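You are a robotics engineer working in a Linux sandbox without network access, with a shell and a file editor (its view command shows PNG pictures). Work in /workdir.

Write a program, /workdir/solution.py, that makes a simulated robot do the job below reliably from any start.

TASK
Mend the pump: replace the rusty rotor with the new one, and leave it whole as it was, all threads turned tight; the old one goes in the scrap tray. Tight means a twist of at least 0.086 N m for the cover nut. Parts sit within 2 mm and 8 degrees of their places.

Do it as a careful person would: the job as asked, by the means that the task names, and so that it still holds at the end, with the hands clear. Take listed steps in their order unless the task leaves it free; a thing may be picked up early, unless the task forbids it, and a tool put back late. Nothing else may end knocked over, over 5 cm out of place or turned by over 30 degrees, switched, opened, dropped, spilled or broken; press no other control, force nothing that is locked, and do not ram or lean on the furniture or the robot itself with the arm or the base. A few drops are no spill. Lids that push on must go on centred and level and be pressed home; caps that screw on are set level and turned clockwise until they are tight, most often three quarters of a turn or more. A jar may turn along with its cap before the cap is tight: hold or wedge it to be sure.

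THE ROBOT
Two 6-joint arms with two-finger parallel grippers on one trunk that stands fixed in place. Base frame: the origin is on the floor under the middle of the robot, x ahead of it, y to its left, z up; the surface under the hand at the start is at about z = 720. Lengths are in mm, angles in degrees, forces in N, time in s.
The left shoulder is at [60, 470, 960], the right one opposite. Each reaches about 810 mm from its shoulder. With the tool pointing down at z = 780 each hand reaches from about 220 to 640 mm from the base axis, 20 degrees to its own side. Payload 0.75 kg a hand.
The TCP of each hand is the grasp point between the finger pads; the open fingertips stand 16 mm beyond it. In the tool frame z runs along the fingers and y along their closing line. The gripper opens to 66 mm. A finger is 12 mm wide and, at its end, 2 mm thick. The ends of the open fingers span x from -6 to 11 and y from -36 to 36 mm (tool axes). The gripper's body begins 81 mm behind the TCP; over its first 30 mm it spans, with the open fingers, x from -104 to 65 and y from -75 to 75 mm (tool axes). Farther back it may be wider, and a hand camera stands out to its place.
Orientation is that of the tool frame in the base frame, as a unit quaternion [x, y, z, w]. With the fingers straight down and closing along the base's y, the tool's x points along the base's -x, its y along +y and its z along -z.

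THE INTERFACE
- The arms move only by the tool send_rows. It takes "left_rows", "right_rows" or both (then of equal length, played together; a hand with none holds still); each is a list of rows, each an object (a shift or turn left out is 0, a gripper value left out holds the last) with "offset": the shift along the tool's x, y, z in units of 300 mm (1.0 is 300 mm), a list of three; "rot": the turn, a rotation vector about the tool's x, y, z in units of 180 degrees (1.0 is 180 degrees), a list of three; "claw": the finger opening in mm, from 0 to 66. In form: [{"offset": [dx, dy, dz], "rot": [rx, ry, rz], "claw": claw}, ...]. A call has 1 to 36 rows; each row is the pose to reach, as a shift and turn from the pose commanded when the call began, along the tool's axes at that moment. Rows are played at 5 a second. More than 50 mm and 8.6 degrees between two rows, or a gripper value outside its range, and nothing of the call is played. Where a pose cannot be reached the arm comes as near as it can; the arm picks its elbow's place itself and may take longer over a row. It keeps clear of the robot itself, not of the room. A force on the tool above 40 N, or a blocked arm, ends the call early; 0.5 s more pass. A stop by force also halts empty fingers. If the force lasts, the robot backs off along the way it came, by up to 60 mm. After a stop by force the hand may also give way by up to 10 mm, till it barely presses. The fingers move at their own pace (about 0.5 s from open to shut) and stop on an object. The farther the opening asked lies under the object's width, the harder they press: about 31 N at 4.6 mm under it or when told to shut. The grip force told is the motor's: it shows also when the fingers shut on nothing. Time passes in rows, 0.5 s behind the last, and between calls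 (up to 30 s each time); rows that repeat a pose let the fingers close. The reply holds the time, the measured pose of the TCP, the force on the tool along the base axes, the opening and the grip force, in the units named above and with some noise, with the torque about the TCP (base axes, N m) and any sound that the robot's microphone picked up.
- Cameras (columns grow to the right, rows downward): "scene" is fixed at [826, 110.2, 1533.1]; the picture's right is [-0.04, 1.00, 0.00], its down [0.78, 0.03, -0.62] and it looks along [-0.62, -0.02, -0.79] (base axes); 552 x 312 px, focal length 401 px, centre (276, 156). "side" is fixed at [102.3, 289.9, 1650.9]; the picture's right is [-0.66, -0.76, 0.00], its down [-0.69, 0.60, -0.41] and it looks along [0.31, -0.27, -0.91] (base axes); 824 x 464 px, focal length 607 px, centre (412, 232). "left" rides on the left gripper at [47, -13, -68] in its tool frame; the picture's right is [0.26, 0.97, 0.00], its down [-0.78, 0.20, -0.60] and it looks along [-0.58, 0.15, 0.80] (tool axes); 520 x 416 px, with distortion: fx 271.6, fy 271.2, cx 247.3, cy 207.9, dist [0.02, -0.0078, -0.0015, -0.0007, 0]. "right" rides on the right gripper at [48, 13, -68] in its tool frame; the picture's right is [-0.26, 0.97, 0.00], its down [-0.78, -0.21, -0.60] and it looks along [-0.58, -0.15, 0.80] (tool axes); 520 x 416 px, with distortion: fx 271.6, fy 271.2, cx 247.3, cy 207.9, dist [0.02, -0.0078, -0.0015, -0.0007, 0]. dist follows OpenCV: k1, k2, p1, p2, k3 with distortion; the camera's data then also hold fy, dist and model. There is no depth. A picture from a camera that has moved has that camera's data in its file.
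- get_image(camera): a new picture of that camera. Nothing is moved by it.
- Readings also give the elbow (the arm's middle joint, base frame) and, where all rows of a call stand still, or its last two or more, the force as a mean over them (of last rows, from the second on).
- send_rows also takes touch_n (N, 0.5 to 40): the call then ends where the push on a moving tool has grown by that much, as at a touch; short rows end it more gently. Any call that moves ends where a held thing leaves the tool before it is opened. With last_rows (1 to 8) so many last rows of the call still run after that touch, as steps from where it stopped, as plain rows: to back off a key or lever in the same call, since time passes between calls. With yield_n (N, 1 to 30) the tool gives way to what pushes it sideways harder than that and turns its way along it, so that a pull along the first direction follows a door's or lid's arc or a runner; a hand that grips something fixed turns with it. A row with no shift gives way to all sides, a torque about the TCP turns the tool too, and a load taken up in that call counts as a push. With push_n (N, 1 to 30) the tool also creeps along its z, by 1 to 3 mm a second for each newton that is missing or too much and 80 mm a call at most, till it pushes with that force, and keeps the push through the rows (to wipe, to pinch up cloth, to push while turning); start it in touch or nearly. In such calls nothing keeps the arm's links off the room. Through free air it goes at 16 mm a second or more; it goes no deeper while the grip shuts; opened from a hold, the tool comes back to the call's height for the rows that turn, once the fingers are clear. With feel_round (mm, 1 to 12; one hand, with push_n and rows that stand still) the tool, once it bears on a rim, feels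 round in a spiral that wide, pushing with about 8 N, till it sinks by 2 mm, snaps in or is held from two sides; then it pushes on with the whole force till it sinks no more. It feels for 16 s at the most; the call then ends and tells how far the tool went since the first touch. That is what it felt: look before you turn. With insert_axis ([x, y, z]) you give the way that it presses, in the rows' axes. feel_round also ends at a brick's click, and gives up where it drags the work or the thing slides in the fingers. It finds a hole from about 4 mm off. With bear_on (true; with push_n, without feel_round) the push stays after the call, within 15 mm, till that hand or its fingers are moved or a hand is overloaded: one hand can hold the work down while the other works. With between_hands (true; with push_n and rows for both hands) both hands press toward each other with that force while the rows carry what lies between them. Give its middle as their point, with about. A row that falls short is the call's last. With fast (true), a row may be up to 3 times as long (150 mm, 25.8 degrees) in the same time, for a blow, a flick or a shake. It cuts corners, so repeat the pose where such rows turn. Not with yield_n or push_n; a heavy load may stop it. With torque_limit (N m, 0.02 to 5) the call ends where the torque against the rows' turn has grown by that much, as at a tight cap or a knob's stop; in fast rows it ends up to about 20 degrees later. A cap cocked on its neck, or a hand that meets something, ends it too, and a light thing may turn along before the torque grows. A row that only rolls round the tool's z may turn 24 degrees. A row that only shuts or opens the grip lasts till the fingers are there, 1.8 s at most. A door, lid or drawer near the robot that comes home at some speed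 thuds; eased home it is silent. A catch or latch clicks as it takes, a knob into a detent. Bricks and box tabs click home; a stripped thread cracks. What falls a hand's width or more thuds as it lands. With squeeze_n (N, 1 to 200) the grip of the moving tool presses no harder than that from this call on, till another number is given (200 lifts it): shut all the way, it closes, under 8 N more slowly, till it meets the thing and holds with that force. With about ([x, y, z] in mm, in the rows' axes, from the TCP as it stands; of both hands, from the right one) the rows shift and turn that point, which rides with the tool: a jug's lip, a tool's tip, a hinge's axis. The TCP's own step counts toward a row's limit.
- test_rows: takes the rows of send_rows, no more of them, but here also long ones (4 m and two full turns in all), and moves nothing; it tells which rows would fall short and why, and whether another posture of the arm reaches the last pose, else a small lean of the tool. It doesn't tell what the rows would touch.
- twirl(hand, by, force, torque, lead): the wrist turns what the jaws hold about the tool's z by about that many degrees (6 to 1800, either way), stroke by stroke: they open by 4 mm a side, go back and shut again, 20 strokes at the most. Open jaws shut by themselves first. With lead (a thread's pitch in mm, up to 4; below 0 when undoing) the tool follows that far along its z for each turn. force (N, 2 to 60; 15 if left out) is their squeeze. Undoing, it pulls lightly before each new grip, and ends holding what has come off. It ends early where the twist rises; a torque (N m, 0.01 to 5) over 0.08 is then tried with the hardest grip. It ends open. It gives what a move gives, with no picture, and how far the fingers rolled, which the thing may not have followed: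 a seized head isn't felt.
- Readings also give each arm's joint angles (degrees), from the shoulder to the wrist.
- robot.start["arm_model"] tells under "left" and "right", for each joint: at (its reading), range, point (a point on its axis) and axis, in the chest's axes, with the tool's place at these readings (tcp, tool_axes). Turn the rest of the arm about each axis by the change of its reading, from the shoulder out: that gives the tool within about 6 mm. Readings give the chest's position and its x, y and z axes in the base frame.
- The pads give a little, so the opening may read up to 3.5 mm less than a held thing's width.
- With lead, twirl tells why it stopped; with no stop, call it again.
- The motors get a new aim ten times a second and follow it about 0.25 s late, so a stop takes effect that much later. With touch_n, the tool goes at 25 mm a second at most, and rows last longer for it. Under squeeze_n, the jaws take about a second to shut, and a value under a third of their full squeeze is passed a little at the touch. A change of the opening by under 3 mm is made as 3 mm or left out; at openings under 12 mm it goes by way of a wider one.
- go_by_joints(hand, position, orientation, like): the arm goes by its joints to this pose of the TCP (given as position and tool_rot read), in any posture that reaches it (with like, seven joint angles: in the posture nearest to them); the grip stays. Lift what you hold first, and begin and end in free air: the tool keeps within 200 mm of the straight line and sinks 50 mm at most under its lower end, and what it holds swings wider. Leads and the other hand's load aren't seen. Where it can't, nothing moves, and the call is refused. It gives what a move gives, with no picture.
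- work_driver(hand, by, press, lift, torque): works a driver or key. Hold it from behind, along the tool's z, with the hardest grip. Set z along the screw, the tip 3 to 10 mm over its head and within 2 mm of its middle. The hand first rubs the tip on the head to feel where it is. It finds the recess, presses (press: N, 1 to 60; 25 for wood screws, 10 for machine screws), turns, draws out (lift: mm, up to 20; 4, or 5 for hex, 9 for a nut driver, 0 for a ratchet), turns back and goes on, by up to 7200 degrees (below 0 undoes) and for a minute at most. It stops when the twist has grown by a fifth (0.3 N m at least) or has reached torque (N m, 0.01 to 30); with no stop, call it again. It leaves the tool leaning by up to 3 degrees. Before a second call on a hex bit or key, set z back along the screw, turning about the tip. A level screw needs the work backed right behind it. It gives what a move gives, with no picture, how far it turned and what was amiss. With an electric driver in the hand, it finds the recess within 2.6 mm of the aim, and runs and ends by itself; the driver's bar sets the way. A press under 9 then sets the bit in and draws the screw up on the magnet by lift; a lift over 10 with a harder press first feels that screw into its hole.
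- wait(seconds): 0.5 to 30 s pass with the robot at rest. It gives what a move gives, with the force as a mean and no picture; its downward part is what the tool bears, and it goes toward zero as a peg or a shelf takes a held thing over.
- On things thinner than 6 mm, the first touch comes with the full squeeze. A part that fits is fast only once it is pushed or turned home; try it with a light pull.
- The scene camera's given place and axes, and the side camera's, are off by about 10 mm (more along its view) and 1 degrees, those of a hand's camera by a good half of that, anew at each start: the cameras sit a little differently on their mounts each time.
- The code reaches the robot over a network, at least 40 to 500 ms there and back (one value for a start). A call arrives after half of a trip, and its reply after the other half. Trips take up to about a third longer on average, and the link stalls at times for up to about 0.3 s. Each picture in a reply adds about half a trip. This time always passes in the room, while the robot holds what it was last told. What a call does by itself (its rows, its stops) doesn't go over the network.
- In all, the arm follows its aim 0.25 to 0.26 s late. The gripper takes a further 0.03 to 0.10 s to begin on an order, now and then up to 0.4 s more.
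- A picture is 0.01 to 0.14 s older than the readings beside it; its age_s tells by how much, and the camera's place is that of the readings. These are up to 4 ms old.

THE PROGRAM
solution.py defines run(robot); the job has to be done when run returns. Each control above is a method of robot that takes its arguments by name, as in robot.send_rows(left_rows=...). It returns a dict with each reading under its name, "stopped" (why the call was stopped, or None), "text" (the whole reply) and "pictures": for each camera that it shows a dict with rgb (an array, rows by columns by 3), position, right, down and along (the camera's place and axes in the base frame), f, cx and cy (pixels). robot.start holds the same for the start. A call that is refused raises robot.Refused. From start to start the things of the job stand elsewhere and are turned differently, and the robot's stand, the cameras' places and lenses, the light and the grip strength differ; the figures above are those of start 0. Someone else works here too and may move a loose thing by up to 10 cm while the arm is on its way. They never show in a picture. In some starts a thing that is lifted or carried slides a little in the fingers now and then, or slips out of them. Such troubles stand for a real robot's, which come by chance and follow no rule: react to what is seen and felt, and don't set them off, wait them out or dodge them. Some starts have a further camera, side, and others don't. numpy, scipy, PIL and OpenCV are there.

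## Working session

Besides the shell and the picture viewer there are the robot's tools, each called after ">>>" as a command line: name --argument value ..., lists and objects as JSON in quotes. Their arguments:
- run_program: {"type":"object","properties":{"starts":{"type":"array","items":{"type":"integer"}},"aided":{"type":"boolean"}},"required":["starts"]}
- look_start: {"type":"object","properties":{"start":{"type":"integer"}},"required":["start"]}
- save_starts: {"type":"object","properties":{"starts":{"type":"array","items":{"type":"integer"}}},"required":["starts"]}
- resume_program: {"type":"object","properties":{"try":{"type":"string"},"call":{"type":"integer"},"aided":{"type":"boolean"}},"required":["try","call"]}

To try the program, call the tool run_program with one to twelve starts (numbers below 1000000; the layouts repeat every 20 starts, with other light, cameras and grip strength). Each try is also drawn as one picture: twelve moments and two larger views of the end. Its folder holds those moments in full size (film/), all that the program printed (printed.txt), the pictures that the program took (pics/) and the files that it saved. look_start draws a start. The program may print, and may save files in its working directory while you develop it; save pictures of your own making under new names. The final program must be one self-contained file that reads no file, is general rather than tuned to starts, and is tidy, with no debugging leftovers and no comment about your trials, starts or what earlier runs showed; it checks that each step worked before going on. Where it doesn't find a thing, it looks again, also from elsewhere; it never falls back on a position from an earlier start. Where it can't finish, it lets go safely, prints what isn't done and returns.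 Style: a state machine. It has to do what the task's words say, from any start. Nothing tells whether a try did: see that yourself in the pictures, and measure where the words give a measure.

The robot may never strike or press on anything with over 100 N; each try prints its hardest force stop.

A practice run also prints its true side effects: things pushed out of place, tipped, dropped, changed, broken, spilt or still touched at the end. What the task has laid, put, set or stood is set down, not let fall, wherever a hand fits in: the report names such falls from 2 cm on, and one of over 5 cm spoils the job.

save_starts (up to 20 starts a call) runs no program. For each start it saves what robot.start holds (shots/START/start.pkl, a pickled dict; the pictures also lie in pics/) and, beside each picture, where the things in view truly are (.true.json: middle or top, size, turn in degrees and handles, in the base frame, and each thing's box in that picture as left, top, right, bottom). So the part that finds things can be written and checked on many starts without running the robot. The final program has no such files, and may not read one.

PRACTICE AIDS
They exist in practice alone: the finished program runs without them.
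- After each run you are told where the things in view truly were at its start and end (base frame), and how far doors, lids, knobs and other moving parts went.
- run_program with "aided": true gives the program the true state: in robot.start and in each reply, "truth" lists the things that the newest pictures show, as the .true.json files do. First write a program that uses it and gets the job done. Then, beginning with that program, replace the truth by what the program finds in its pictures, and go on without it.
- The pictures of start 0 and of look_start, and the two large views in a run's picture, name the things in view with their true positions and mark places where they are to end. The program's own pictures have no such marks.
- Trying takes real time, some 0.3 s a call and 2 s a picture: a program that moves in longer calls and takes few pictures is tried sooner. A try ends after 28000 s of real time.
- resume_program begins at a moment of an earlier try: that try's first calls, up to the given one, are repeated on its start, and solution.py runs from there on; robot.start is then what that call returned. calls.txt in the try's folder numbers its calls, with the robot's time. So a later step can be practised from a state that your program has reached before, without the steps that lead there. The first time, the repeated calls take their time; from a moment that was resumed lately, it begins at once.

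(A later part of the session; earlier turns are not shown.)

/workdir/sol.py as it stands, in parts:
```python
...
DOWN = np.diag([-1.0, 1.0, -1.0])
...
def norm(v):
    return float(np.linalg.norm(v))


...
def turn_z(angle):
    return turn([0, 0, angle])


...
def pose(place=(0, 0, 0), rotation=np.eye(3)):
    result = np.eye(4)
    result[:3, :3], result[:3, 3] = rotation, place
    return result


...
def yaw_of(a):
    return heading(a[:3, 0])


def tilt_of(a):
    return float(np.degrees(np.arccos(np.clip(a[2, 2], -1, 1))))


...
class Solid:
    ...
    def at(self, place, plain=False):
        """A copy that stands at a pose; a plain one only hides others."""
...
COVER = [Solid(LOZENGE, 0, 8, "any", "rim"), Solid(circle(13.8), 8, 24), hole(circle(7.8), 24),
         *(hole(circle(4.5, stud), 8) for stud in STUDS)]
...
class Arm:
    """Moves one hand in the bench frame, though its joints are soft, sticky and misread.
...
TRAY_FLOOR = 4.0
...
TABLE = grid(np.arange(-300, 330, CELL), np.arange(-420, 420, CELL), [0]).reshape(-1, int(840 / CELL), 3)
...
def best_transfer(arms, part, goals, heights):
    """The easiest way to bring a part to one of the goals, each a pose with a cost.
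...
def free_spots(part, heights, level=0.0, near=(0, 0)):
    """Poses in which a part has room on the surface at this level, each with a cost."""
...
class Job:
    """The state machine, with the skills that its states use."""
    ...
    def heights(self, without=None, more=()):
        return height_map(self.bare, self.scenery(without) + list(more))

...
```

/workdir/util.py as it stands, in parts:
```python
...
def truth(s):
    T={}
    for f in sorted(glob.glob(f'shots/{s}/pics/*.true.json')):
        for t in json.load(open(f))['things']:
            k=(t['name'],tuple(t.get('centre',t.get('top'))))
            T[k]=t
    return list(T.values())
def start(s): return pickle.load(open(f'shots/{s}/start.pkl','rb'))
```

```bash
cd /workdir && cat > t25.py <<'E'
from sol import *; from util import *; import time,types
np.set_printoptions(precision=0,suppress=True)
def setup(s):
    T={t['name']:t for t in truth(s)}; o=np.array(T['pump cover']['centre'])-[0,0,66]
    P=lambda n,dz: pose(np.array(T[n]['centre'])-o-[0,0,dz],turn_z(T[n]['yaw']+90))
    rb=types.SimpleNamespace(start=start(s)); j=Job(rb); j.arms=[Arm(rb,n,pose(o)) for n in('right','left')]
    j.bare=(TABLE[...,0]<165)&(TABLE[...,0]+o[0]>215)&(TABLE[...,1]<280)&(TABLE[...,1]>-320)&(np.linalg.norm(TABLE[...,:2]-P('rotor rest',0)[:2,3],axis=2)>26)
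    j.tray=P('scrap tray',15); j.new.pose=P('rotor',31); return j
if __name__=='__main__':
  for s in range(20):
    j=setup(s); t=time.time(); out=[]
    def do(part,goals,more=()):
        c,a,g,goal=best_transfer(j.arms,part,goals,j.heights(part))
        if a is None: out.append(part.name+' NONE'); return
        out.append(f"{part.name[:3]} {a.name[0]} {c:.1f} t{tilt_of(g[:3,:3]@DOWN):.0f} {goal[:2,3]}"+(f"y{yaw_of(goal):.0f}" if part is j.cover else '')); return goal
    k=do(j.cover,free_spots(j.cover,j.heights(j.cover)))
    if k is not None:
      for n in j.nuts: n.pose=do(n,free_spots(n,j.heights(n,[COVER[0].at(k)]),near=n.seat[:2,3]))
    j.cover.pose=k
    j.old.pose=do(j.old,free_spots(j.old,j.heights(j.old),TRAY_FLOOR,j.tray[:2,3]))
    do(j.new,[(j.new.seat@pose(rotation=turn_z(y)),0) for y in range(0,360,90)])
    print(s,' | '.join(out),round(time.time()-t,1))
E
python3 t25.py
```

```text
0 cov l 2.9 t0 [ -84. -123.]y0 | nut l 2.1 t0 [-93.  -6.] | nut l 1.9 t0 [-93.  57.] | rus l 1.3 t0 [ 42. 174.] | new r 3.9 t10 [0. 0.] 0.7
1 cov r 2.7 t0 [  -3. -150.]y90 | nut r 1.9 t0 [ 96. -69.] | nut l 2.2 t0 [105.  57.] | rus l 1.2 t0 [ 42. 174.] | new r 0.1 t0 [0. 0.] 0.8
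2 cov l 2.9 t0 [-93. 111.]y0 | nut r 1.7 t0 [  -3. -123.] | nut l 2.2 t0 [105.  57.] | rus l 1.2 t0 [ 42. 174.] | new r 0.8 t0 [0. 0.] 0.8
3 cov l 2.7 t0 [-120.    3.]y0 | nut r 1.8 t0 [  -3. -123.] | nut l 2.0 t0 [-84. 111.] | rus l 1.8 t0 [ 42. 174.] | new r 2.4 t10 [0. 0.] 0.7
4 cov r 2.7 t0 [ -21. -159.]y-45 | nut r 1.9 t0 [ 96. -69.] | nut l 2.3 t0 [105.  57.] | rus l 1.2 t0 [ -3. 147.] | new r 0.2 t0 [0. 0.] 0.8
5 cov r 2.9 t0 [ -30. -141.]y45 | nut r 1.9 t0 [ 96. -69.] | nut l 2.2 t0 [105.  57.] | rus l 1.2 t0 [ 42. 174.] | new r 0.3 t0 [0. 0.] 0.8
6 cov l 2.7 t0 [-120.    3.]y0 | nut r 1.9 t0 [  42. -123.] | nut l 2.0 t0 [-84. 111.] | rus l 1.8 t0 [ 42. 174.] | new r 2.2 t10 [0. 0.] 0.7
7 cov l 2.7 t0 [ -39. -150.]y45 | nut l 1.9 t0 [-93. -51.] | nut l 1.9 t0 [-93.  48.] | rus l 1.2 t0 [ 42. 174.] | new l 0.2 t0 [0. 0.] 0.7
8 cov l 2.7 t0 [ -48. -150.]y45 | nut l 1.9 t0 [-93. -51.] | nut l 1.9 t0 [-93.  48.] | rus l 1.2 t0 [ 42. 174.] | new l 2.4 t10 [0. 0.] 0.7
9 cov r 2.9 t0 [ -30. -141.]y45 | nut r 2.1 t0 [ 78. -96.] | nut l 2.2 t0 [105.  57.] | rus l 1.2 t0 [ 42. 174.] | new r 1.2 t0 [0. 0.] 0.8
10 cov l 3.9 t0 [114.   3.]y0 | nut l 1.8 t0 [ -48. -123.] | nut l 2.8 t0 [78. 75.] | rus l 1.2 t0 [ 42. 174.] | new r 2.3 t10 [0. 0.] 0.8
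11 cov r 2.8 t0 [ -84. -123.]y0 | nut r 1.8 t0 [   6. -123.] | nut l 1.9 t0 [-93.  48.] | rus l 3.2 t10 [ 42. 174.] | new r 0.1 t0 [0. 0.] 0.9
12 cov r 2.3 t0 [-120.    3.]y0 | nut r 1.8 t0 [  -3. -123.] | nut l 2.5 t0 [-84. 111.] | rus l 4.0 t10 [ 42. 174.] | new r 2.8 t10 [0. 0.] 0.9
13 cov l 2.9 t0 [-93. 111.]y0 | nut r 1.7 t0 [  -3. -123.] | nut l 2.2 t0 [105.  57.] | rus l 1.2 t0 [ 42. 174.] | new l 0.5 t0 [0. 0.] 0.9
14 cov r 2.9 t0 [ -57. -150.]y90 | nut r 1.9 t0 [ 96. -69.] | nut l 1.9 t0 [-93.  48.] | rus l 3.2 t10 [ 42. 174.] | new r 0.1 t0 [0. 0.] 0.9
15 cov r 2.3 t0 [-120.    3.]y0 | nut r 1.9 t0 [ -57. -123.] | nut l 2.5 t0 [-84. 111.] | rus l 4.0 t10 [ 42. 174.] | new r 0.3 t0 [0. 0.] 1.0
16 cov r 2.7 t0 [ -21. -159.]y-45 | nut r 1.9 t0 [ 96. -69.] | nut l 2.2 t0 [105.  57.] | rus l 1.2 t0 [ 42. 174.] | new r 0.1 t0 [0. 0.] 0.8
17 cov l 2.9 t0 [-93. 111.]y0 | nut r 1.9 t0 [-93. -51.] | nut l 2.2 t0 [105.  57.] | rus l 1.2 t0 [ 42. 174.] | new r 0.8 t0 [0. 0.] 0.8
18 cov r 2.9 t0 [ -75. -186.]y0 | nut r 1.9 t0 [ 96. -69.] | nut l 1.9 t0 [-93.  48.] | rus l 3.2 t10 [ 42. 174.] | new r 0.1 t0 [0. 0.] 0.9
19 cov l 2.2 t0 [-120.    3.]y0 | nut l 2.3 t0 [-84. -96.] | nut l 2.0 t0 [-84. 111.] | rus l 1.2 t0 [ 42. 174.] | new r 4.6 t20 [0. 0.] 0.7
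```

>>> run_program --starts '[0,12,19,4]' --aided true

```text
start 0: the program ran to its end; ended at 487 s after 310 calls; force stops 0; side effects: none; picture: runs/014_start0/film.png
truly, at the start (base frame, mm): rotor middle [467.0, -18.0, 751.0], turned -99.0 degrees; pump cover middle [370.0, 70.0, 786.0], turned -90.0 degrees; cover nut middle [370.0, 118.0, 788.0], turned -90.0 degrees; cover nut middle [370.0, 22.0, 788.0], turned -90.0 degrees; rusty rotor middle [370.0, 70.0, 781.0], turned -90.0 degrees; scrap top [410.0, 240.0, 724.0], turned -90.0 degrees; kitchen roll middle [620.0, 270.0, 835.0], turned 90.0 degrees; rotor rest middle [440.0, -100.0, 731.0], turned -90.0 degrees; scrap tray middle [410.0, 240.0, 735.0], turned -90.0 degrees; leaflet middle [634.0, -12.0, 853.0], turned -90.0 degrees
truly, at the end (base frame, mm): outer rotor ring middle [370.0, 73.0, 767.0], turned -90.0 degrees; rotor middle [467.0, -18.0, 751.0], turned -99.0 degrees; pump cover middle [285.0, -54.0, 732.0], turned -90.0 degrees; cover nut middle [275.0, 118.0, 725.0], turned 30.0 degrees; cover nut middle [276.0, 53.0, 725.0], turned -15.0 degrees; rusty rotor middle [412.0, 243.0, 755.0], turned -45.0 degrees; scrap top [410.0, 240.0, 724.0], turned -90.0 degrees; scrap tray middle [410.0, 240.0, 735.0], turned -90.0 degrees; kitchen roll middle [620.0, 270.0, 835.0], turned 90.0 degrees; folded blue shorts middle [329.0, -412.0, 744.0], turned -89.0 degrees; folded blue shorts middle [333.0, -408.0, 728.0], turned -91.0 degrees; leaflet middle [634.0, -12.0, 853.0], turned -90.0 degrees; rotor rest middle [440.0, -100.0, 731.0], turned -90.0 degrees; oil can middle [820.0, 270.0, 813.0], turned 160.0 degrees
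, in set_down
    raise Trouble(f"the {part.name} didn't stay as it was set down")
<run_path>.Trouble: the rusty rotor didn't stay as it was set down

start 12: the program ran to its end; ended at 159 s after 101 calls; force stops 0; side effects: none; picture: runs/014_start12/film.png
truly, at the start (base frame, mm): rotor middle [546.0, -91.0, 751.0], turned 145.0 degrees; pump cover middle [420.0, -30.0, 786.0], turned -90.0 degrees; cover nut middle [420.0, 18.0, 788.0], turned -90.0 degrees; cover nut middle [420.0, -78.0, 788.0], turned -90.0 degrees; rusty rotor middle [420.0, -30.0, 781.0], turned -90.0 degrees; scrap top [460.0, 140.0, 724.0], turned -90.0 degrees; rotor rest middle [490.0, -200.0, 731.0], turned -90.0 degrees; scrap tray middle [460.0, 140.0, 735.0], turned -90.0 degrees; kitchen roll middle [670.0, 170.0, 835.0], turned 90.0 degrees; leaflet middle [684.0, -112.0, 853.0], turned -90.0 degrees; folded blue shorts middle [379.0, -512.0, 744.0], turned -89.0 degrees; folded blue shorts middle [384.0, -508.0, 728.0], turned -91.0 degrees
truly, at the end (base frame, mm): pump cover middle [420.0, -30.0, 786.0], turned -90.0 degrees; cover nut middle [420.0, 18.0, 793.0], turned -31.0 degrees; cover nut middle [420.0, -78.0, 788.0], turned -90.0 degrees; rusty rotor middle [420.0, -30.0, 781.0], turned -90.0 degrees; scrap top [460.0, 140.0, 724.0], turned -90.0 degrees; scrap tray middle [460.0, 140.0, 735.0], turned -90.0 degrees; rotor rest middle [490.0, -200.0, 731.0], turned -90.0 degrees; leaflet middle [684.0, -112.0, 853.0], turned -90.0 degrees; folded blue shorts middle [379.0, -512.0, 744.0], turned -89.0 degrees; kitchen roll middle [670.0, 170.0, 835.0], turned 90.0 degrees; folded blue shorts middle [384.0, -508.0, 728.0],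 turned -91.0 degrees
^^^^^^
  File "solution.py", line 630, in lift
    raise Trouble(f"the {self.name} hand is held back")
<run_path>.Trouble: the left hand is held back

start 19: the program ran to its end; ended at 319 s after 222 calls; force stops 0; side effects: op nut1 is still touched; picture: runs/014_start19/film.png
truly, at the start (base frame, mm): rotor middle [417.0, -161.0, 751.0], turned -148.0 degrees; pump cover middle [420.0, 70.0, 786.0], turned -90.0 degrees; cover nut middle [420.0, 118.0, 788.0], turned -90.0 degrees; cover nut middle [420.0, 22.0, 788.0], turned -90.0 degrees; rusty rotor middle [420.0, 70.0, 781.0], turned -90.0 degrees; scrap top [460.0, 240.0, 724.0], turned -90.0 degrees; scrap tray middle [460.0, 240.0, 735.0], turned -90.0 degrees; kitchen roll middle [670.0, 270.0, 835.0], turned 90.0 degrees; rotor rest middle [490.0, -100.0, 731.0], turned -90.0 degrees
truly, at the end (base frame, mm): rotor middle [417.0, -161.0, 751.0], turned -148.0 degrees; pump cover middle [420.0, 70.0, 786.0], turned -90.0 degrees; cover nut middle [334.0, 182.0, 725.0], turned 30.0 degrees; cover nut middle [420.0, 22.0, 793.0], turned -29.0 degrees; rusty rotor middle [420.0, 70.0, 781.0], turned -90.0 degrees; scrap top [460.0, 240.0, 724.0], turned -90.0 degrees; rotor rest middle [490.0, -100.0, 731.0], turned -90.0 degrees; scrap tray middle [460.0, 240.0, 735.0], turned -90.0 degrees; leaflet middle [684.0, -12.0, 853.0], turned -90.0 degrees; folded blue shorts middle [379.0, -412.0, 744.0], turned -89.0 degrees; folded blue shorts middle [383.0, -408.0, 728.0], turned -91.0 degrees; kitchen roll middle [670.0, 270.0, 835.0], turned 90.0 degrees
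^^^^^
  File "solution.py", line 960, in grip
    raise Trouble(f"the fingers missed the {part.name}")
<run_path>.Trouble: the fingers missed the nut

start 4: the program ran to its end; ended at 598 s after 318 calls; force stops 0; side effects: none; picture: runs/014_start4/film.png
truly, at the start (base frame, mm): rotor middle [414.0, -134.0, 751.0], turned 167.0 degrees; pump cover middle [320.0, 20.0, 786.0], turned -90.0 degrees; cover nut middle [320.0, 68.0, 788.0], turned -90.0 degrees; cover nut middle [320.0, -28.0, 788.0], turned -90.0 degrees; rusty rotor middle [320.0, 20.0, 781.0], turned -90.0 degrees; scrap top [320.0, 168.0, 724.0], turned 177.0 degrees; scrap tray middle [320.0, 168.0, 735.0], turned 177.0 degrees; rotor rest middle [393.0, -193.0, 731.0], turned -74.0 degrees; kitchen roll middle [570.0, 220.0, 835.0], turned 90.0 degrees; leaflet middle [584.0, -62.0, 853.0], turned -90.0 degrees
truly, at the end (base frame, mm): outer rotor ring middle [320.0, 23.0, 767.0], turned -91.0 degrees; rotor middle [414.0, -134.0, 751.0], turned 167.0 degrees; pump cover middle [300.0, -138.0, 732.0], turned -135.0 degrees; cover nut middle [424.0, 79.0, 725.0], turned -15.0 degrees; cover nut middle [433.0, 141.0, 725.0], turned -15.0 degrees; rusty rotor middle [316.0, 167.0, 755.0], turned -46.0 degrees; scrap top [320.0, 168.0, 724.0], turned 177.0 degrees; scrap tray middle [320.0, 168.0, 735.0], turned 177.0 degrees; kitchen roll middle [570.0, 220.0, 835.0], turned 90.0 degrees; folded blue shorts middle [279.0, -462.0, 744.0], turned -89.0 degrees; folded blue shorts middle [284.0, -458.0, 728.0], turned -91.0 degrees; leaflet middle [584.0, -62.0, 853.0], turned -90.0 degrees; rotor rest middle [393.0, -193.0, 731.0], turned -74.0 degrees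; oil can middle [770.0, 220.0, 813.0], turned 160.0 degrees
, in set_down
    raise Trouble(f"the {part.name} didn't stay as it was set down")
<run_path>.Trouble: the rusty rotor didn't stay as it was set down
```

```bash
cd /workdir && ls && wc -l src/*.py && cat src/a_geom.py src/b_vision.py
```

```text
aid.py
build.py
dev.py
exp1.py
exp2.py
exp3.py
kin.py
lg.sh
mont.py
pics
runs
shots
show.py
sol.py
solution.py
src
start0
t1.py
t2.py
t20.py
t21.py
t22.py
t23.py
t24.py
t25.py
t3.py
t4.py
t5.py
t6.py
t7.py
t8.py
util.py
v
vis.py
  114 src/a_geom.py
  318 src/b_vision.py
  283 src/c_arm.py
  125 src/d_plan.py
  358 src/e_job.py
 1198 total
"""Replace the rusty rotor of the oil pump with the new one.

Lengths are in mm and angles in degrees. Unless said otherwise, places are given in the bench
frame: its origin is on the table under the pump's shaft, y runs through the two studs, z is up.
A pose is a 4 x 4 matrix.
"""
import copy

import cv2
import numpy as np
from scipy.spatial.transform import Rotation

# ---------------------------------------------------------------- geometry

UP = np.array([0.0, 0.0, 1.0])
DOWN = np.diag([-1.0, 1.0, -1.0])


class Trouble(Exception):
    """A step didn't work."""


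def unit(v):
    return v / np.maximum(np.linalg.norm(v, axis=-1, keepdims=True), 1e-9)


def norm(v):
    return float(np.linalg.norm(v))


def turn(vector):
    """The rotation matrix of a rotation vector."""
    return cv2.Rodrigues(np.radians(np.array(vector, float)))[0]


def turn_vector(matrix):
    return Rotation.from_matrix(matrix).as_rotvec(degrees=True)


def turn_y(angle):
    return turn([0, angle, 0])


def turn_z(angle):
    return turn([0, 0, angle])


def turn_onto(a, b):
    """The shortest rotation that takes direction a to direction b."""
    axis = np.cross(a, b)
    return turn(unit(axis) * np.degrees(np.arctan2(norm(axis), a @ b)))


def wrap(angle, period=360.0):
    return (angle + period / 2) % period - period / 2


def pose(place=(0, 0, 0), rotation=np.eye(3)):
    result = np.eye(4)
    result[:3, :3], result[:3, 3] = rotation, place
    return result


def inverse(a):
    return pose(-a[:3, :3].T @ a[:3, 3], a[:3, :3].T)


def apply(a, points):
    return np.asarray(points, float) @ a[:3, :3].T + a[:3, 3]


def nudged(a, change):
    """The pose shifted by change[:3] and turned about its own origin by change[3:]."""
    return pose(a[:3, 3] + change[:3], turn(change[3:6]) @ a[:3, :3])


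def difference(a, b):
    """The change that nudges b into a."""
    return np.r_[a[:3, 3] - b[:3, 3], turn_vector(a[:3, :3] @ b[:3, :3].T)]


def raised(a, height):
    return pose([0, 0, height]) @ a


def heading(v):
    return float(np.degrees(np.arctan2(v[1], v[0])))


def yaw_of(a):
    return heading(a[:3, 0])


def tilt_of(a):
    return float(np.degrees(np.arccos(np.clip(a[2, 2], -1, 1))))


def circle(radius, centre=(0, 0), corners=32):
    angles = np.arange(corners) * 2 * np.pi / corners
    return np.c_[np.cos(angles), np.sin(angles)] * radius + centre


def rectangle(half_x, half_y, centre=(0, 0)):
    return np.array([(-1, -1), (1, -1), (1, 1), (-1, 1)]) * [float(half_x), half_y] + centre


def hull(points):
    return points[cv2.convexHull(points.astype(np.float32), returnPoints=False)[:, 0]]


def grid(xs, ys, zs):
    return np.stack(np.meshgrid(xs, ys, zs, indexing="ij"), -1).reshape(-1, 3).astype(float)


# ---------------------------------------------------------------- pictures and edge fitting

class View:
    """A picture with its lens, its camera's pose and the colour maps that edges are sought in."""

    def __init__(self, picture):
        self.focal = np.array([picture["f"], picture.get("fy", picture["f"])])
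        self.centre = np.array([picture["cx"], picture["cy"]])
        self.dist = np.array(picture.get("dist", np.zeros(5)), float)
        u, _, v = np.linalg.svd(np.array([picture["right"], picture["down"], picture["along"]]).T)
        self.camera = pose(picture["position"], u @ v)
        image = cv2.GaussianBlur(picture["rgb"].astype(np.float32), (0, 0), 0.7)
        self.size = np.array(image.shape[1::-1])
        high, low = image.max(2), image.min(2)
        grey = (high - low < 0.2 * high) & (low > 80) & (high < 245)
        if grey.sum() > 500:
            image *= 170 / np.median(image[grey], 0)
        red, green, blue = cv2.split(image)
        light = (red + green + blue) / 3
        self.maps = {"light": light, "dark": -light, "any": light, "value": image.max(2),
                     "blue": np.maximum(blue - red, 0), "red": np.maximum(red - green, 0),
                     "brass": np.maximum(green - blue, 0), "free": np.ones_like(light)}

    def project(self, points, camera=None):
        camera = self.camera if camera is None else camera
        local = (points - camera[:3, 3]) @ camera[:3, :3]
        depth = np.maximum(local[..., 2], 1)
        x, y = local[..., 0] / depth, local[..., 1] / depth
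        r = np.minimum(x * x + y * y, 2.5)
        k1, k2, p1, p2, k3 = self.dist
        gain = 1 + r * (k1 + r * (k2 + r * k3)) + 2 * np.clip(p1 * y + p2 * x, -0.01, 0.01)
        return np.stack([x * gain + p2 * r, y * gain + p1 * r], -1) * self.focal + self.centre

    def sample(self, image, pixels):
        """Values of a map, given by name or as an array, at pixels; 0 outside the picture."""
        image = self.maps[image] if isinstance(image, str) else image
        flat = np.clip(pixels, -9, 9000).reshape(-1, 2).astype(np.float32)
        block = np.pad(flat, ((0, 1024 - len(flat) % 1024), (0, 0))).reshape(-1, 1024, 2)
        values = cv2.remap(image, block, None, cv2.INTER_LINEAR)
        return values.ravel()[:len(flat)].reshape(pixels.shape[:-1])

    def shows(self, pixels):
        within = np.all((pixels > 3) & (pixels < self.size - 4), axis=-1)
        return within & (self.sample("free", pixels) > 0.99)

    def share(self, colour, least, full):
        """A map from 0 to 1 of how clearly each pixel has a colour."""
        ratio = self.maps[colour] / (self.maps["light"] + 10)
        return np.clip((ratio - least) / (full - least), 0, 1)

    def blank(self, corners, margin=4, camera=None):
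        """Leave the convex thing with these corners out of all searches."""
        outline = cv2.convexHull(np.clip(self.project(corners, camera), -9000, 9000).astype(np.int32))
        cv2.fillConvexPoly(self.maps["free"], outline, 0)
        cv2.polylines(self.maps["free"], [outline], True, 0, 2 * margin + 1)

    def find_edges(self, camera, colour, points, outward, along, reach):
        """Seek the edge across the outline at each point: whether found, where, and its normal."""
        pixels = self.project(points, camera)
        tangent = unit(self.project(points + 0.1 * along, camera) - pixels)
        normal = np.c_[tangent[:, 1], -tangent[:, 0]]
        away = self.project(points + 0.1 * outward, camera) - pixels
        normal *= np.where((away * normal).sum(1) < 0, -1, 1)[:, None]
        steps = np.arange(-reach - 1, reach + 1.01, 0.5)
        line = pixels[:, None] + steps[None, :, None] * normal[:, None]
        profile = sum(self.sample(colour, line + k * tangent[:, None]) for k in (-1, 0, 1)) / 3
        drop = (profile[:, :-4] - profile[:, 4:]) * self.shows(line[:, 2:-2])
        drop, steps = np.abs(drop) if colour == "any" else drop, steps[2:-2]
        best = np.argmax(drop * np.exp(-0.5 * (steps / reach) ** 2), 1)
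        inner = np.clip(best, 1, len(steps) - 2)
        before, peak, after = (drop[np.arange(len(points)), inner + k] for k in (-1, 0, 1))
        fraction = 0.5 * (before - after) / np.minimum(before - 2 * peak + after, -1e-6)
        offset = steps[inner] + 0.5 * np.clip(fraction, -1, 1)
        found = (best == inner) & (peak > (6 if colour == "any" else 9)) & (before > 0) & (after > 0)
        return found, pixels + offset[:, None] * normal, normal


class Solid:
    """A prism, or a tapered one, between two counter-clockwise polygons.

    colour names the map in which its edges show; without one it only hides other solids.
    edges tells which of them are used: its "outline", the "rim" of its top, or "all" sharp ones.
    """

    def __init__(self, polygon, low, high, colour=None, edges="outline", step=2.0, upper=None):
        self.colour, self.edges = colour, edges
        count = len(polygon)
        foot = np.c_[polygon, np.full(count, float(low))]
        top = np.c_[polygon if upper is None else upper, np.full(count, float(high))]
        self.corners = np.r_[foot, top]
        self.normals = np.r_[unit(np.cross(np.roll(foot, -1, 0) - foot, top - foot)), [-UP, UP]]
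        self.offsets = (self.normals * np.r_[foot, foot[:1], top[:1]]).sum(1)
        points, along, faces = [], [], []
        for ring, cap in ((foot, count), (top, count + 1)):
            sides = np.roll(ring, -1, 0) - ring
            run = np.r_[0, np.cumsum(np.linalg.norm(sides, axis=1))]
            marks = np.arange(step / 2, run[-1], step)
            side = np.searchsorted(run, marks) - 1
            points.append(ring[side] + unit(sides[side]) * (marks - run[side])[:, None])
            along.append(unit(sides[side]))
            faces.append(np.c_[side, np.full(len(side), cap)])
        for share in np.arange(step / 2, high - low, step) / (high - low):
            points.append(foot + share * (top - foot))
            along.append(unit(top - foot))
            faces.append(np.c_[np.arange(count), np.roll(np.arange(count), 1)])
        self.points, self.along, self.faces = map(np.concatenate, (points, along, faces))

    def at(self, place, plain=False):
        """A copy that stands at a pose; a plain one only hides others."""
        moved = copy.copy(self)
        moved.colour = None if plain else self.colour
        moved.corners, moved.points = apply(place, self.corners), apply(place, self.points)
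        moved.normals, moved.along = self.normals @ place[:3, :3].T, self.along @ place[:3, :3].T
        moved.offsets = self.offsets + moved.normals @ place[:3, 3]
        return moved

    def outline(self, eye):
        front = (self.normals @ eye > self.offsets)[self.faces]
        normals = self.normals[self.faces]
        if self.edges == "rim":
            chosen = (self.faces[:, 1] == len(self.normals) - 1) & front[:, 1]
            return self.points[chosen], normals[chosen, 0], self.along[chosen]
        chosen = front[:, 0] != front[:, 1]
        if self.edges == "all":
            chosen |= front.all(1) & ((normals[:, 0] * normals[:, 1]).sum(1) < 0.6)
        return self.points[chosen], unit(normals[chosen].sum(1)), self.along[chosen]

    def hides(self, points, eye, margin=1.0):
        gap = points @ self.normals.T - self.offsets
        gap[:, :-2] -= np.minimum(margin, gap.max(1) - 0.2)[:, None]
        rate = (eye - points) @ self.normals.T
        crossing = -gap / np.where(np.abs(rate) < 1e-9, 1e-9, rate)
        enter = np.where(rate < 0, crossing, 0).max(1)
        return enter < np.where(rate >= 0, crossing, 1).min(1) - 1e-6


def visible_edges(view, solids, camera):
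    """Yield colour, points, outward and along directions of each outline that the view shows."""
    eye = camera[:3, 3]
    for solid in solids:
        if solid.colour:
            points, outward, along = solid.outline(eye)
            seen = view.shows(view.project(points, camera))
            for other in solids:
                if other is not solid:
                    seen &= ~other.hides(points, eye)
            if seen.any():
                yield solid.colour, points[seen], outward[seen], along[seen]


class Fit:
    """Fits parameters so that the outlines of solids lie on the edges in pictures.

    Each shot is a view, solids, and a function that gives the camera's pose in the solids' frame
    from the parameters. The result is values with their covariance; hits counts the outline points
    that lie on an edge, and score is their share of the visible ones.
    """

    def __init__(self, shots, prior, covariance, reaches, guess=None):
        self.values = np.array(prior if guess is None else guess, float)
        self.covariance, self.hits, self.score = covariance, 0, 0.0
        belief = np.linalg.inv(covariance)
        for reach in reaches:
            self.matches, expected = self._match(shots, reach)
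            if not self.matches:
                return
            scale = max(reach / 5, 0.4)
            for _ in range(3):
                errors = self._errors(self.values)
                slopes = np.array([(self._errors(self.values + step) - errors) * 1e3
                                   for step in np.eye(len(prior)) * 1e-3]).T
                weighted = slopes.T / (9 * (scale ** 2 + errors ** 2))
                self.covariance = np.linalg.inv(weighted @ slopes + belief)
                self.values -= self.covariance @ (weighted @ errors + belief @ (self.values - prior))
        self.hits = int((np.abs(self._errors(self.values)) < 1.0).sum())
        self.score = self.hits / expected

    def _match(self, shots, reach):
        matches, expected = [], 0
        for view, solids, camera_of in shots:
            camera, pieces = camera_of(self.values), []
            for colour, points, outward, along in visible_edges(view, solids, camera):
                found, pixels, normal = view.find_edges(camera, colour, points, outward, along, reach)
                expected += len(points)
                if found.any():
                    pieces.append((points[found], pixels[found], normal[found]))
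            if pieces:
                matches.append((view, camera_of, *map(np.concatenate, zip(*pieces))))
        return matches, expected

    def _errors(self, values):
        return np.concatenate([((view.project(points, camera_of(values)) - pixels) * normal).sum(1)
                               for view, camera_of, points, pixels, normal in self.matches])


def spread(*deviations):
    return np.diag(np.square(np.hstack(deviations).astype(float)))


def fit_pose(views, solids, place, doubt, reaches=(6, 4, 2, 2), axes=np.eye(3)):
    """Refine a thing's pose; doubt is how far it may be shifted and turned, along the given axes."""
    def moved(change):
        return nudged(place, np.r_[axes @ change[:3], axes @ change[3:]])

    shots = [(view, solids, lambda change, view=view: inverse(moved(change)) @ view.camera) for view in views]
    fit = Fit(shots, np.zeros(6), spread(doubt), reaches)
    fit.pose = moved(fit.values)
    return fit


# ---------------------------------------------------------------- shapes of the things

STUD_Y = 48.1
STUD_TOP = 74.0
BODY_TOP = 54.0
COVER_TOP = 62.0
ROTOR_FOOT = 30.0
ECCENTRICITY = 3.2
FINGER_END = 15.6


def rotor_outline():
    """The four lobes: a trochoid, shrunk by the radius of the ring's teeth and some play."""
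    angles = np.arange(64) * np.pi / 32
    tooth, normal = (26.2 * np.exp(1j * angles) + k * ECCENTRICITY * np.exp(5j * angles) for k in (1, 5))
    points = tooth - 11.5 * normal / np.abs(normal)
    return np.c_[points.real, points.imag]


def ring_outline():
    """The hollow of the ring: a circle with five round teeth, one of them on +y."""
    angles = np.radians(wrap(np.arange(180) * 2.0 - 90, 72))
    tooth = 26.2 * np.cos(angles) - np.sqrt(np.maximum(10.7 ** 2 - (26.2 * np.sin(angles)) ** 2, 0))
    return circle(1, corners=180) * np.where(np.abs(angles) < 0.42, np.minimum(tooth, 22), 22)[:, None]


def hole(outline, height, step=1.5):
    return Solid(outline, height, height + 0.05, "any", "rim", step)


STUDS = [(0, -STUD_Y), (0, STUD_Y)]
LOZENGE = hull(np.vstack([circle(36.9, corners=72)] + [circle(10.9, stud) for stud in STUDS]))
LOBES = rotor_outline()
HOUSING = [Solid(rectangle(41.75, 71.7), 0, 9.4, "blue", step=3), Solid(rectangle(36, 24, (26, 0)), 10, 36),
           Solid(LOZENGE, 30, BODY_TOP, "any", "rim"), *(Solid(circle(4, stud), BODY_TOP, STUD_TOP) for stud in STUDS)]
POCKET = [hole(circle(7.1), 40)]
RING = [hole(ring_outline(), 0)]
COVER = [Solid(LOZENGE, 0, 8, "any", "rim"), Solid(circle(13.8), 8, 24), hole(circle(7.8), 24),
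         *(hole(circle(4.5, stud), 8) for stud in STUDS)]
NUT = [Solid(circle(8.5), 0, 1.5, "brass", step=1), Solid(circle(7.5, corners=6), 2.2, 10.4, "brass", step=1),
       Solid(circle(7.5, corners=6), 2.2, 10.4, "any", "all", 1), hole(circle(4.2), 11, 1)]


def rotor(colour, edges):
    cores = [hull(LOBES[np.abs(LOBES[:, k]) < 4.5]) for k in (0, 1)] + [circle(15, corners=4)]
    return [Solid(circle(6.5), 0, 10, colour), Solid(LOBES, 10, 24, colour, edges, 1.5),
            Solid(circle(6.5), 24, 61.6, colour, edges, 1.5), *(Solid(core, 10, 24) for core in cores)]


def fingers(opening, length=22.0, colour=None):
    """The tapered ends of the two fingers, in the tool frame."""
    def section(side, back):
        x0, x1 = -2.1 - 0.348 * back, 7.81 + 0.198 * back
        y0, y1 = opening / 2 - 0.05 + 0.092 * back, opening / 2 + 1.67 + 0.432 * back
        return rectangle((x1 - x0) / 2, (y1 - y0) / 2, ((x0 + x1) / 2, side * (y0 + y1) / 2))

    solids = [Solid(section(side, length), FINGER_END - length, FINGER_END, colour, step=0.8,
                    upper=section(side, 0)) for side in (-1, 1)]
    for solid in solids:
        real = solid.points[:, 2] > FINGER_END - length + 0.1
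        solid.points, solid.along, solid.faces = solid.points[real], solid.along[real], solid.faces[real]
    return solids


def finger_bulk(opening):
    """The corners of four convex pieces that hold all of the fingers, in the tool frame."""
    sections = ((45, (-18, 16.7), (4, 21)), (55, (-30, 21.5), (8, 38)), (72, (-36, 21), (6, 60)))
    root = np.array([(x, opening / 2 + y, FINGER_END - back) for back, xs, ys in sections for x in xs for y in ys])
    return [finger.corners for finger in fingers(opening, 55)] + [root, root * [1, -1, 1]]


def pump_likeness(view, places):
    """How much of the pump's blue plate and light top the view shows at each pose."""
    floor = grid(np.arange(-57, 58, 7.6), np.arange(-87, 88, 7.9), [9])
    blue = view.share("blue", 0.15, 0.45)
    eye = apply(inverse(places[len(places) // 2]), view.camera[:3, 3])
    plate = (np.abs(floor[:, 0]) < 42) & (np.abs(floor[:, 1]) < 72) & ~HOUSING[2].hides(floor, eye)
    points = floor @ places[:, :3, :3].transpose(0, 2, 1) + places[:, None, :3, 3]
    return view.sample(blue, view.project(points)) @ np.where(plate, 1.0, -1.0) / max(plate.sum(), 1)


def shifted_poses(places, rotation=np.eye(3)):
    result = np.tile(pose(rotation=rotation), (len(places), 1, 1))
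    result[:, :3, 3] = places
    return result


def find_pump(views, table_height):
    """The pump's rough pose in the frame of the views' cameras, or None."""
    places = grid(np.arange(180, 680, 3), np.arange(-450, 450, 3), [table_height])
    rust = 0
    for view in views:
        brown = view.share("red", 0.25, 0.5) * view.share("brass", 0.05, 0.15)
        spot = cv2.GaussianBlur(brown, (0, 0), 2) - cv2.GaussianBlur(brown, (0, 0), 8)
        rust = np.maximum(rust, view.sample(spot, view.project(places + 87 * UP)))
    best, best_score = None, 0.4
    for _ in range(8):
        centre = places[rust.argmax()]
        rust[np.linalg.norm(places - centre, axis=1) < 25] = 0
        near = centre + grid(np.arange(-24, 25, 6), np.arange(-24, 25, 6), [0])
        for yaw in range(-90, 90, 10):
            tried = shifted_poses(near, turn_z(yaw))
            scores = sum(np.maximum(pump_likeness(view, tried), 0) for view in views)
            if scores.max() > best_score:
                best, best_score = tried[scores.argmax()], scores.max()
    return best
```

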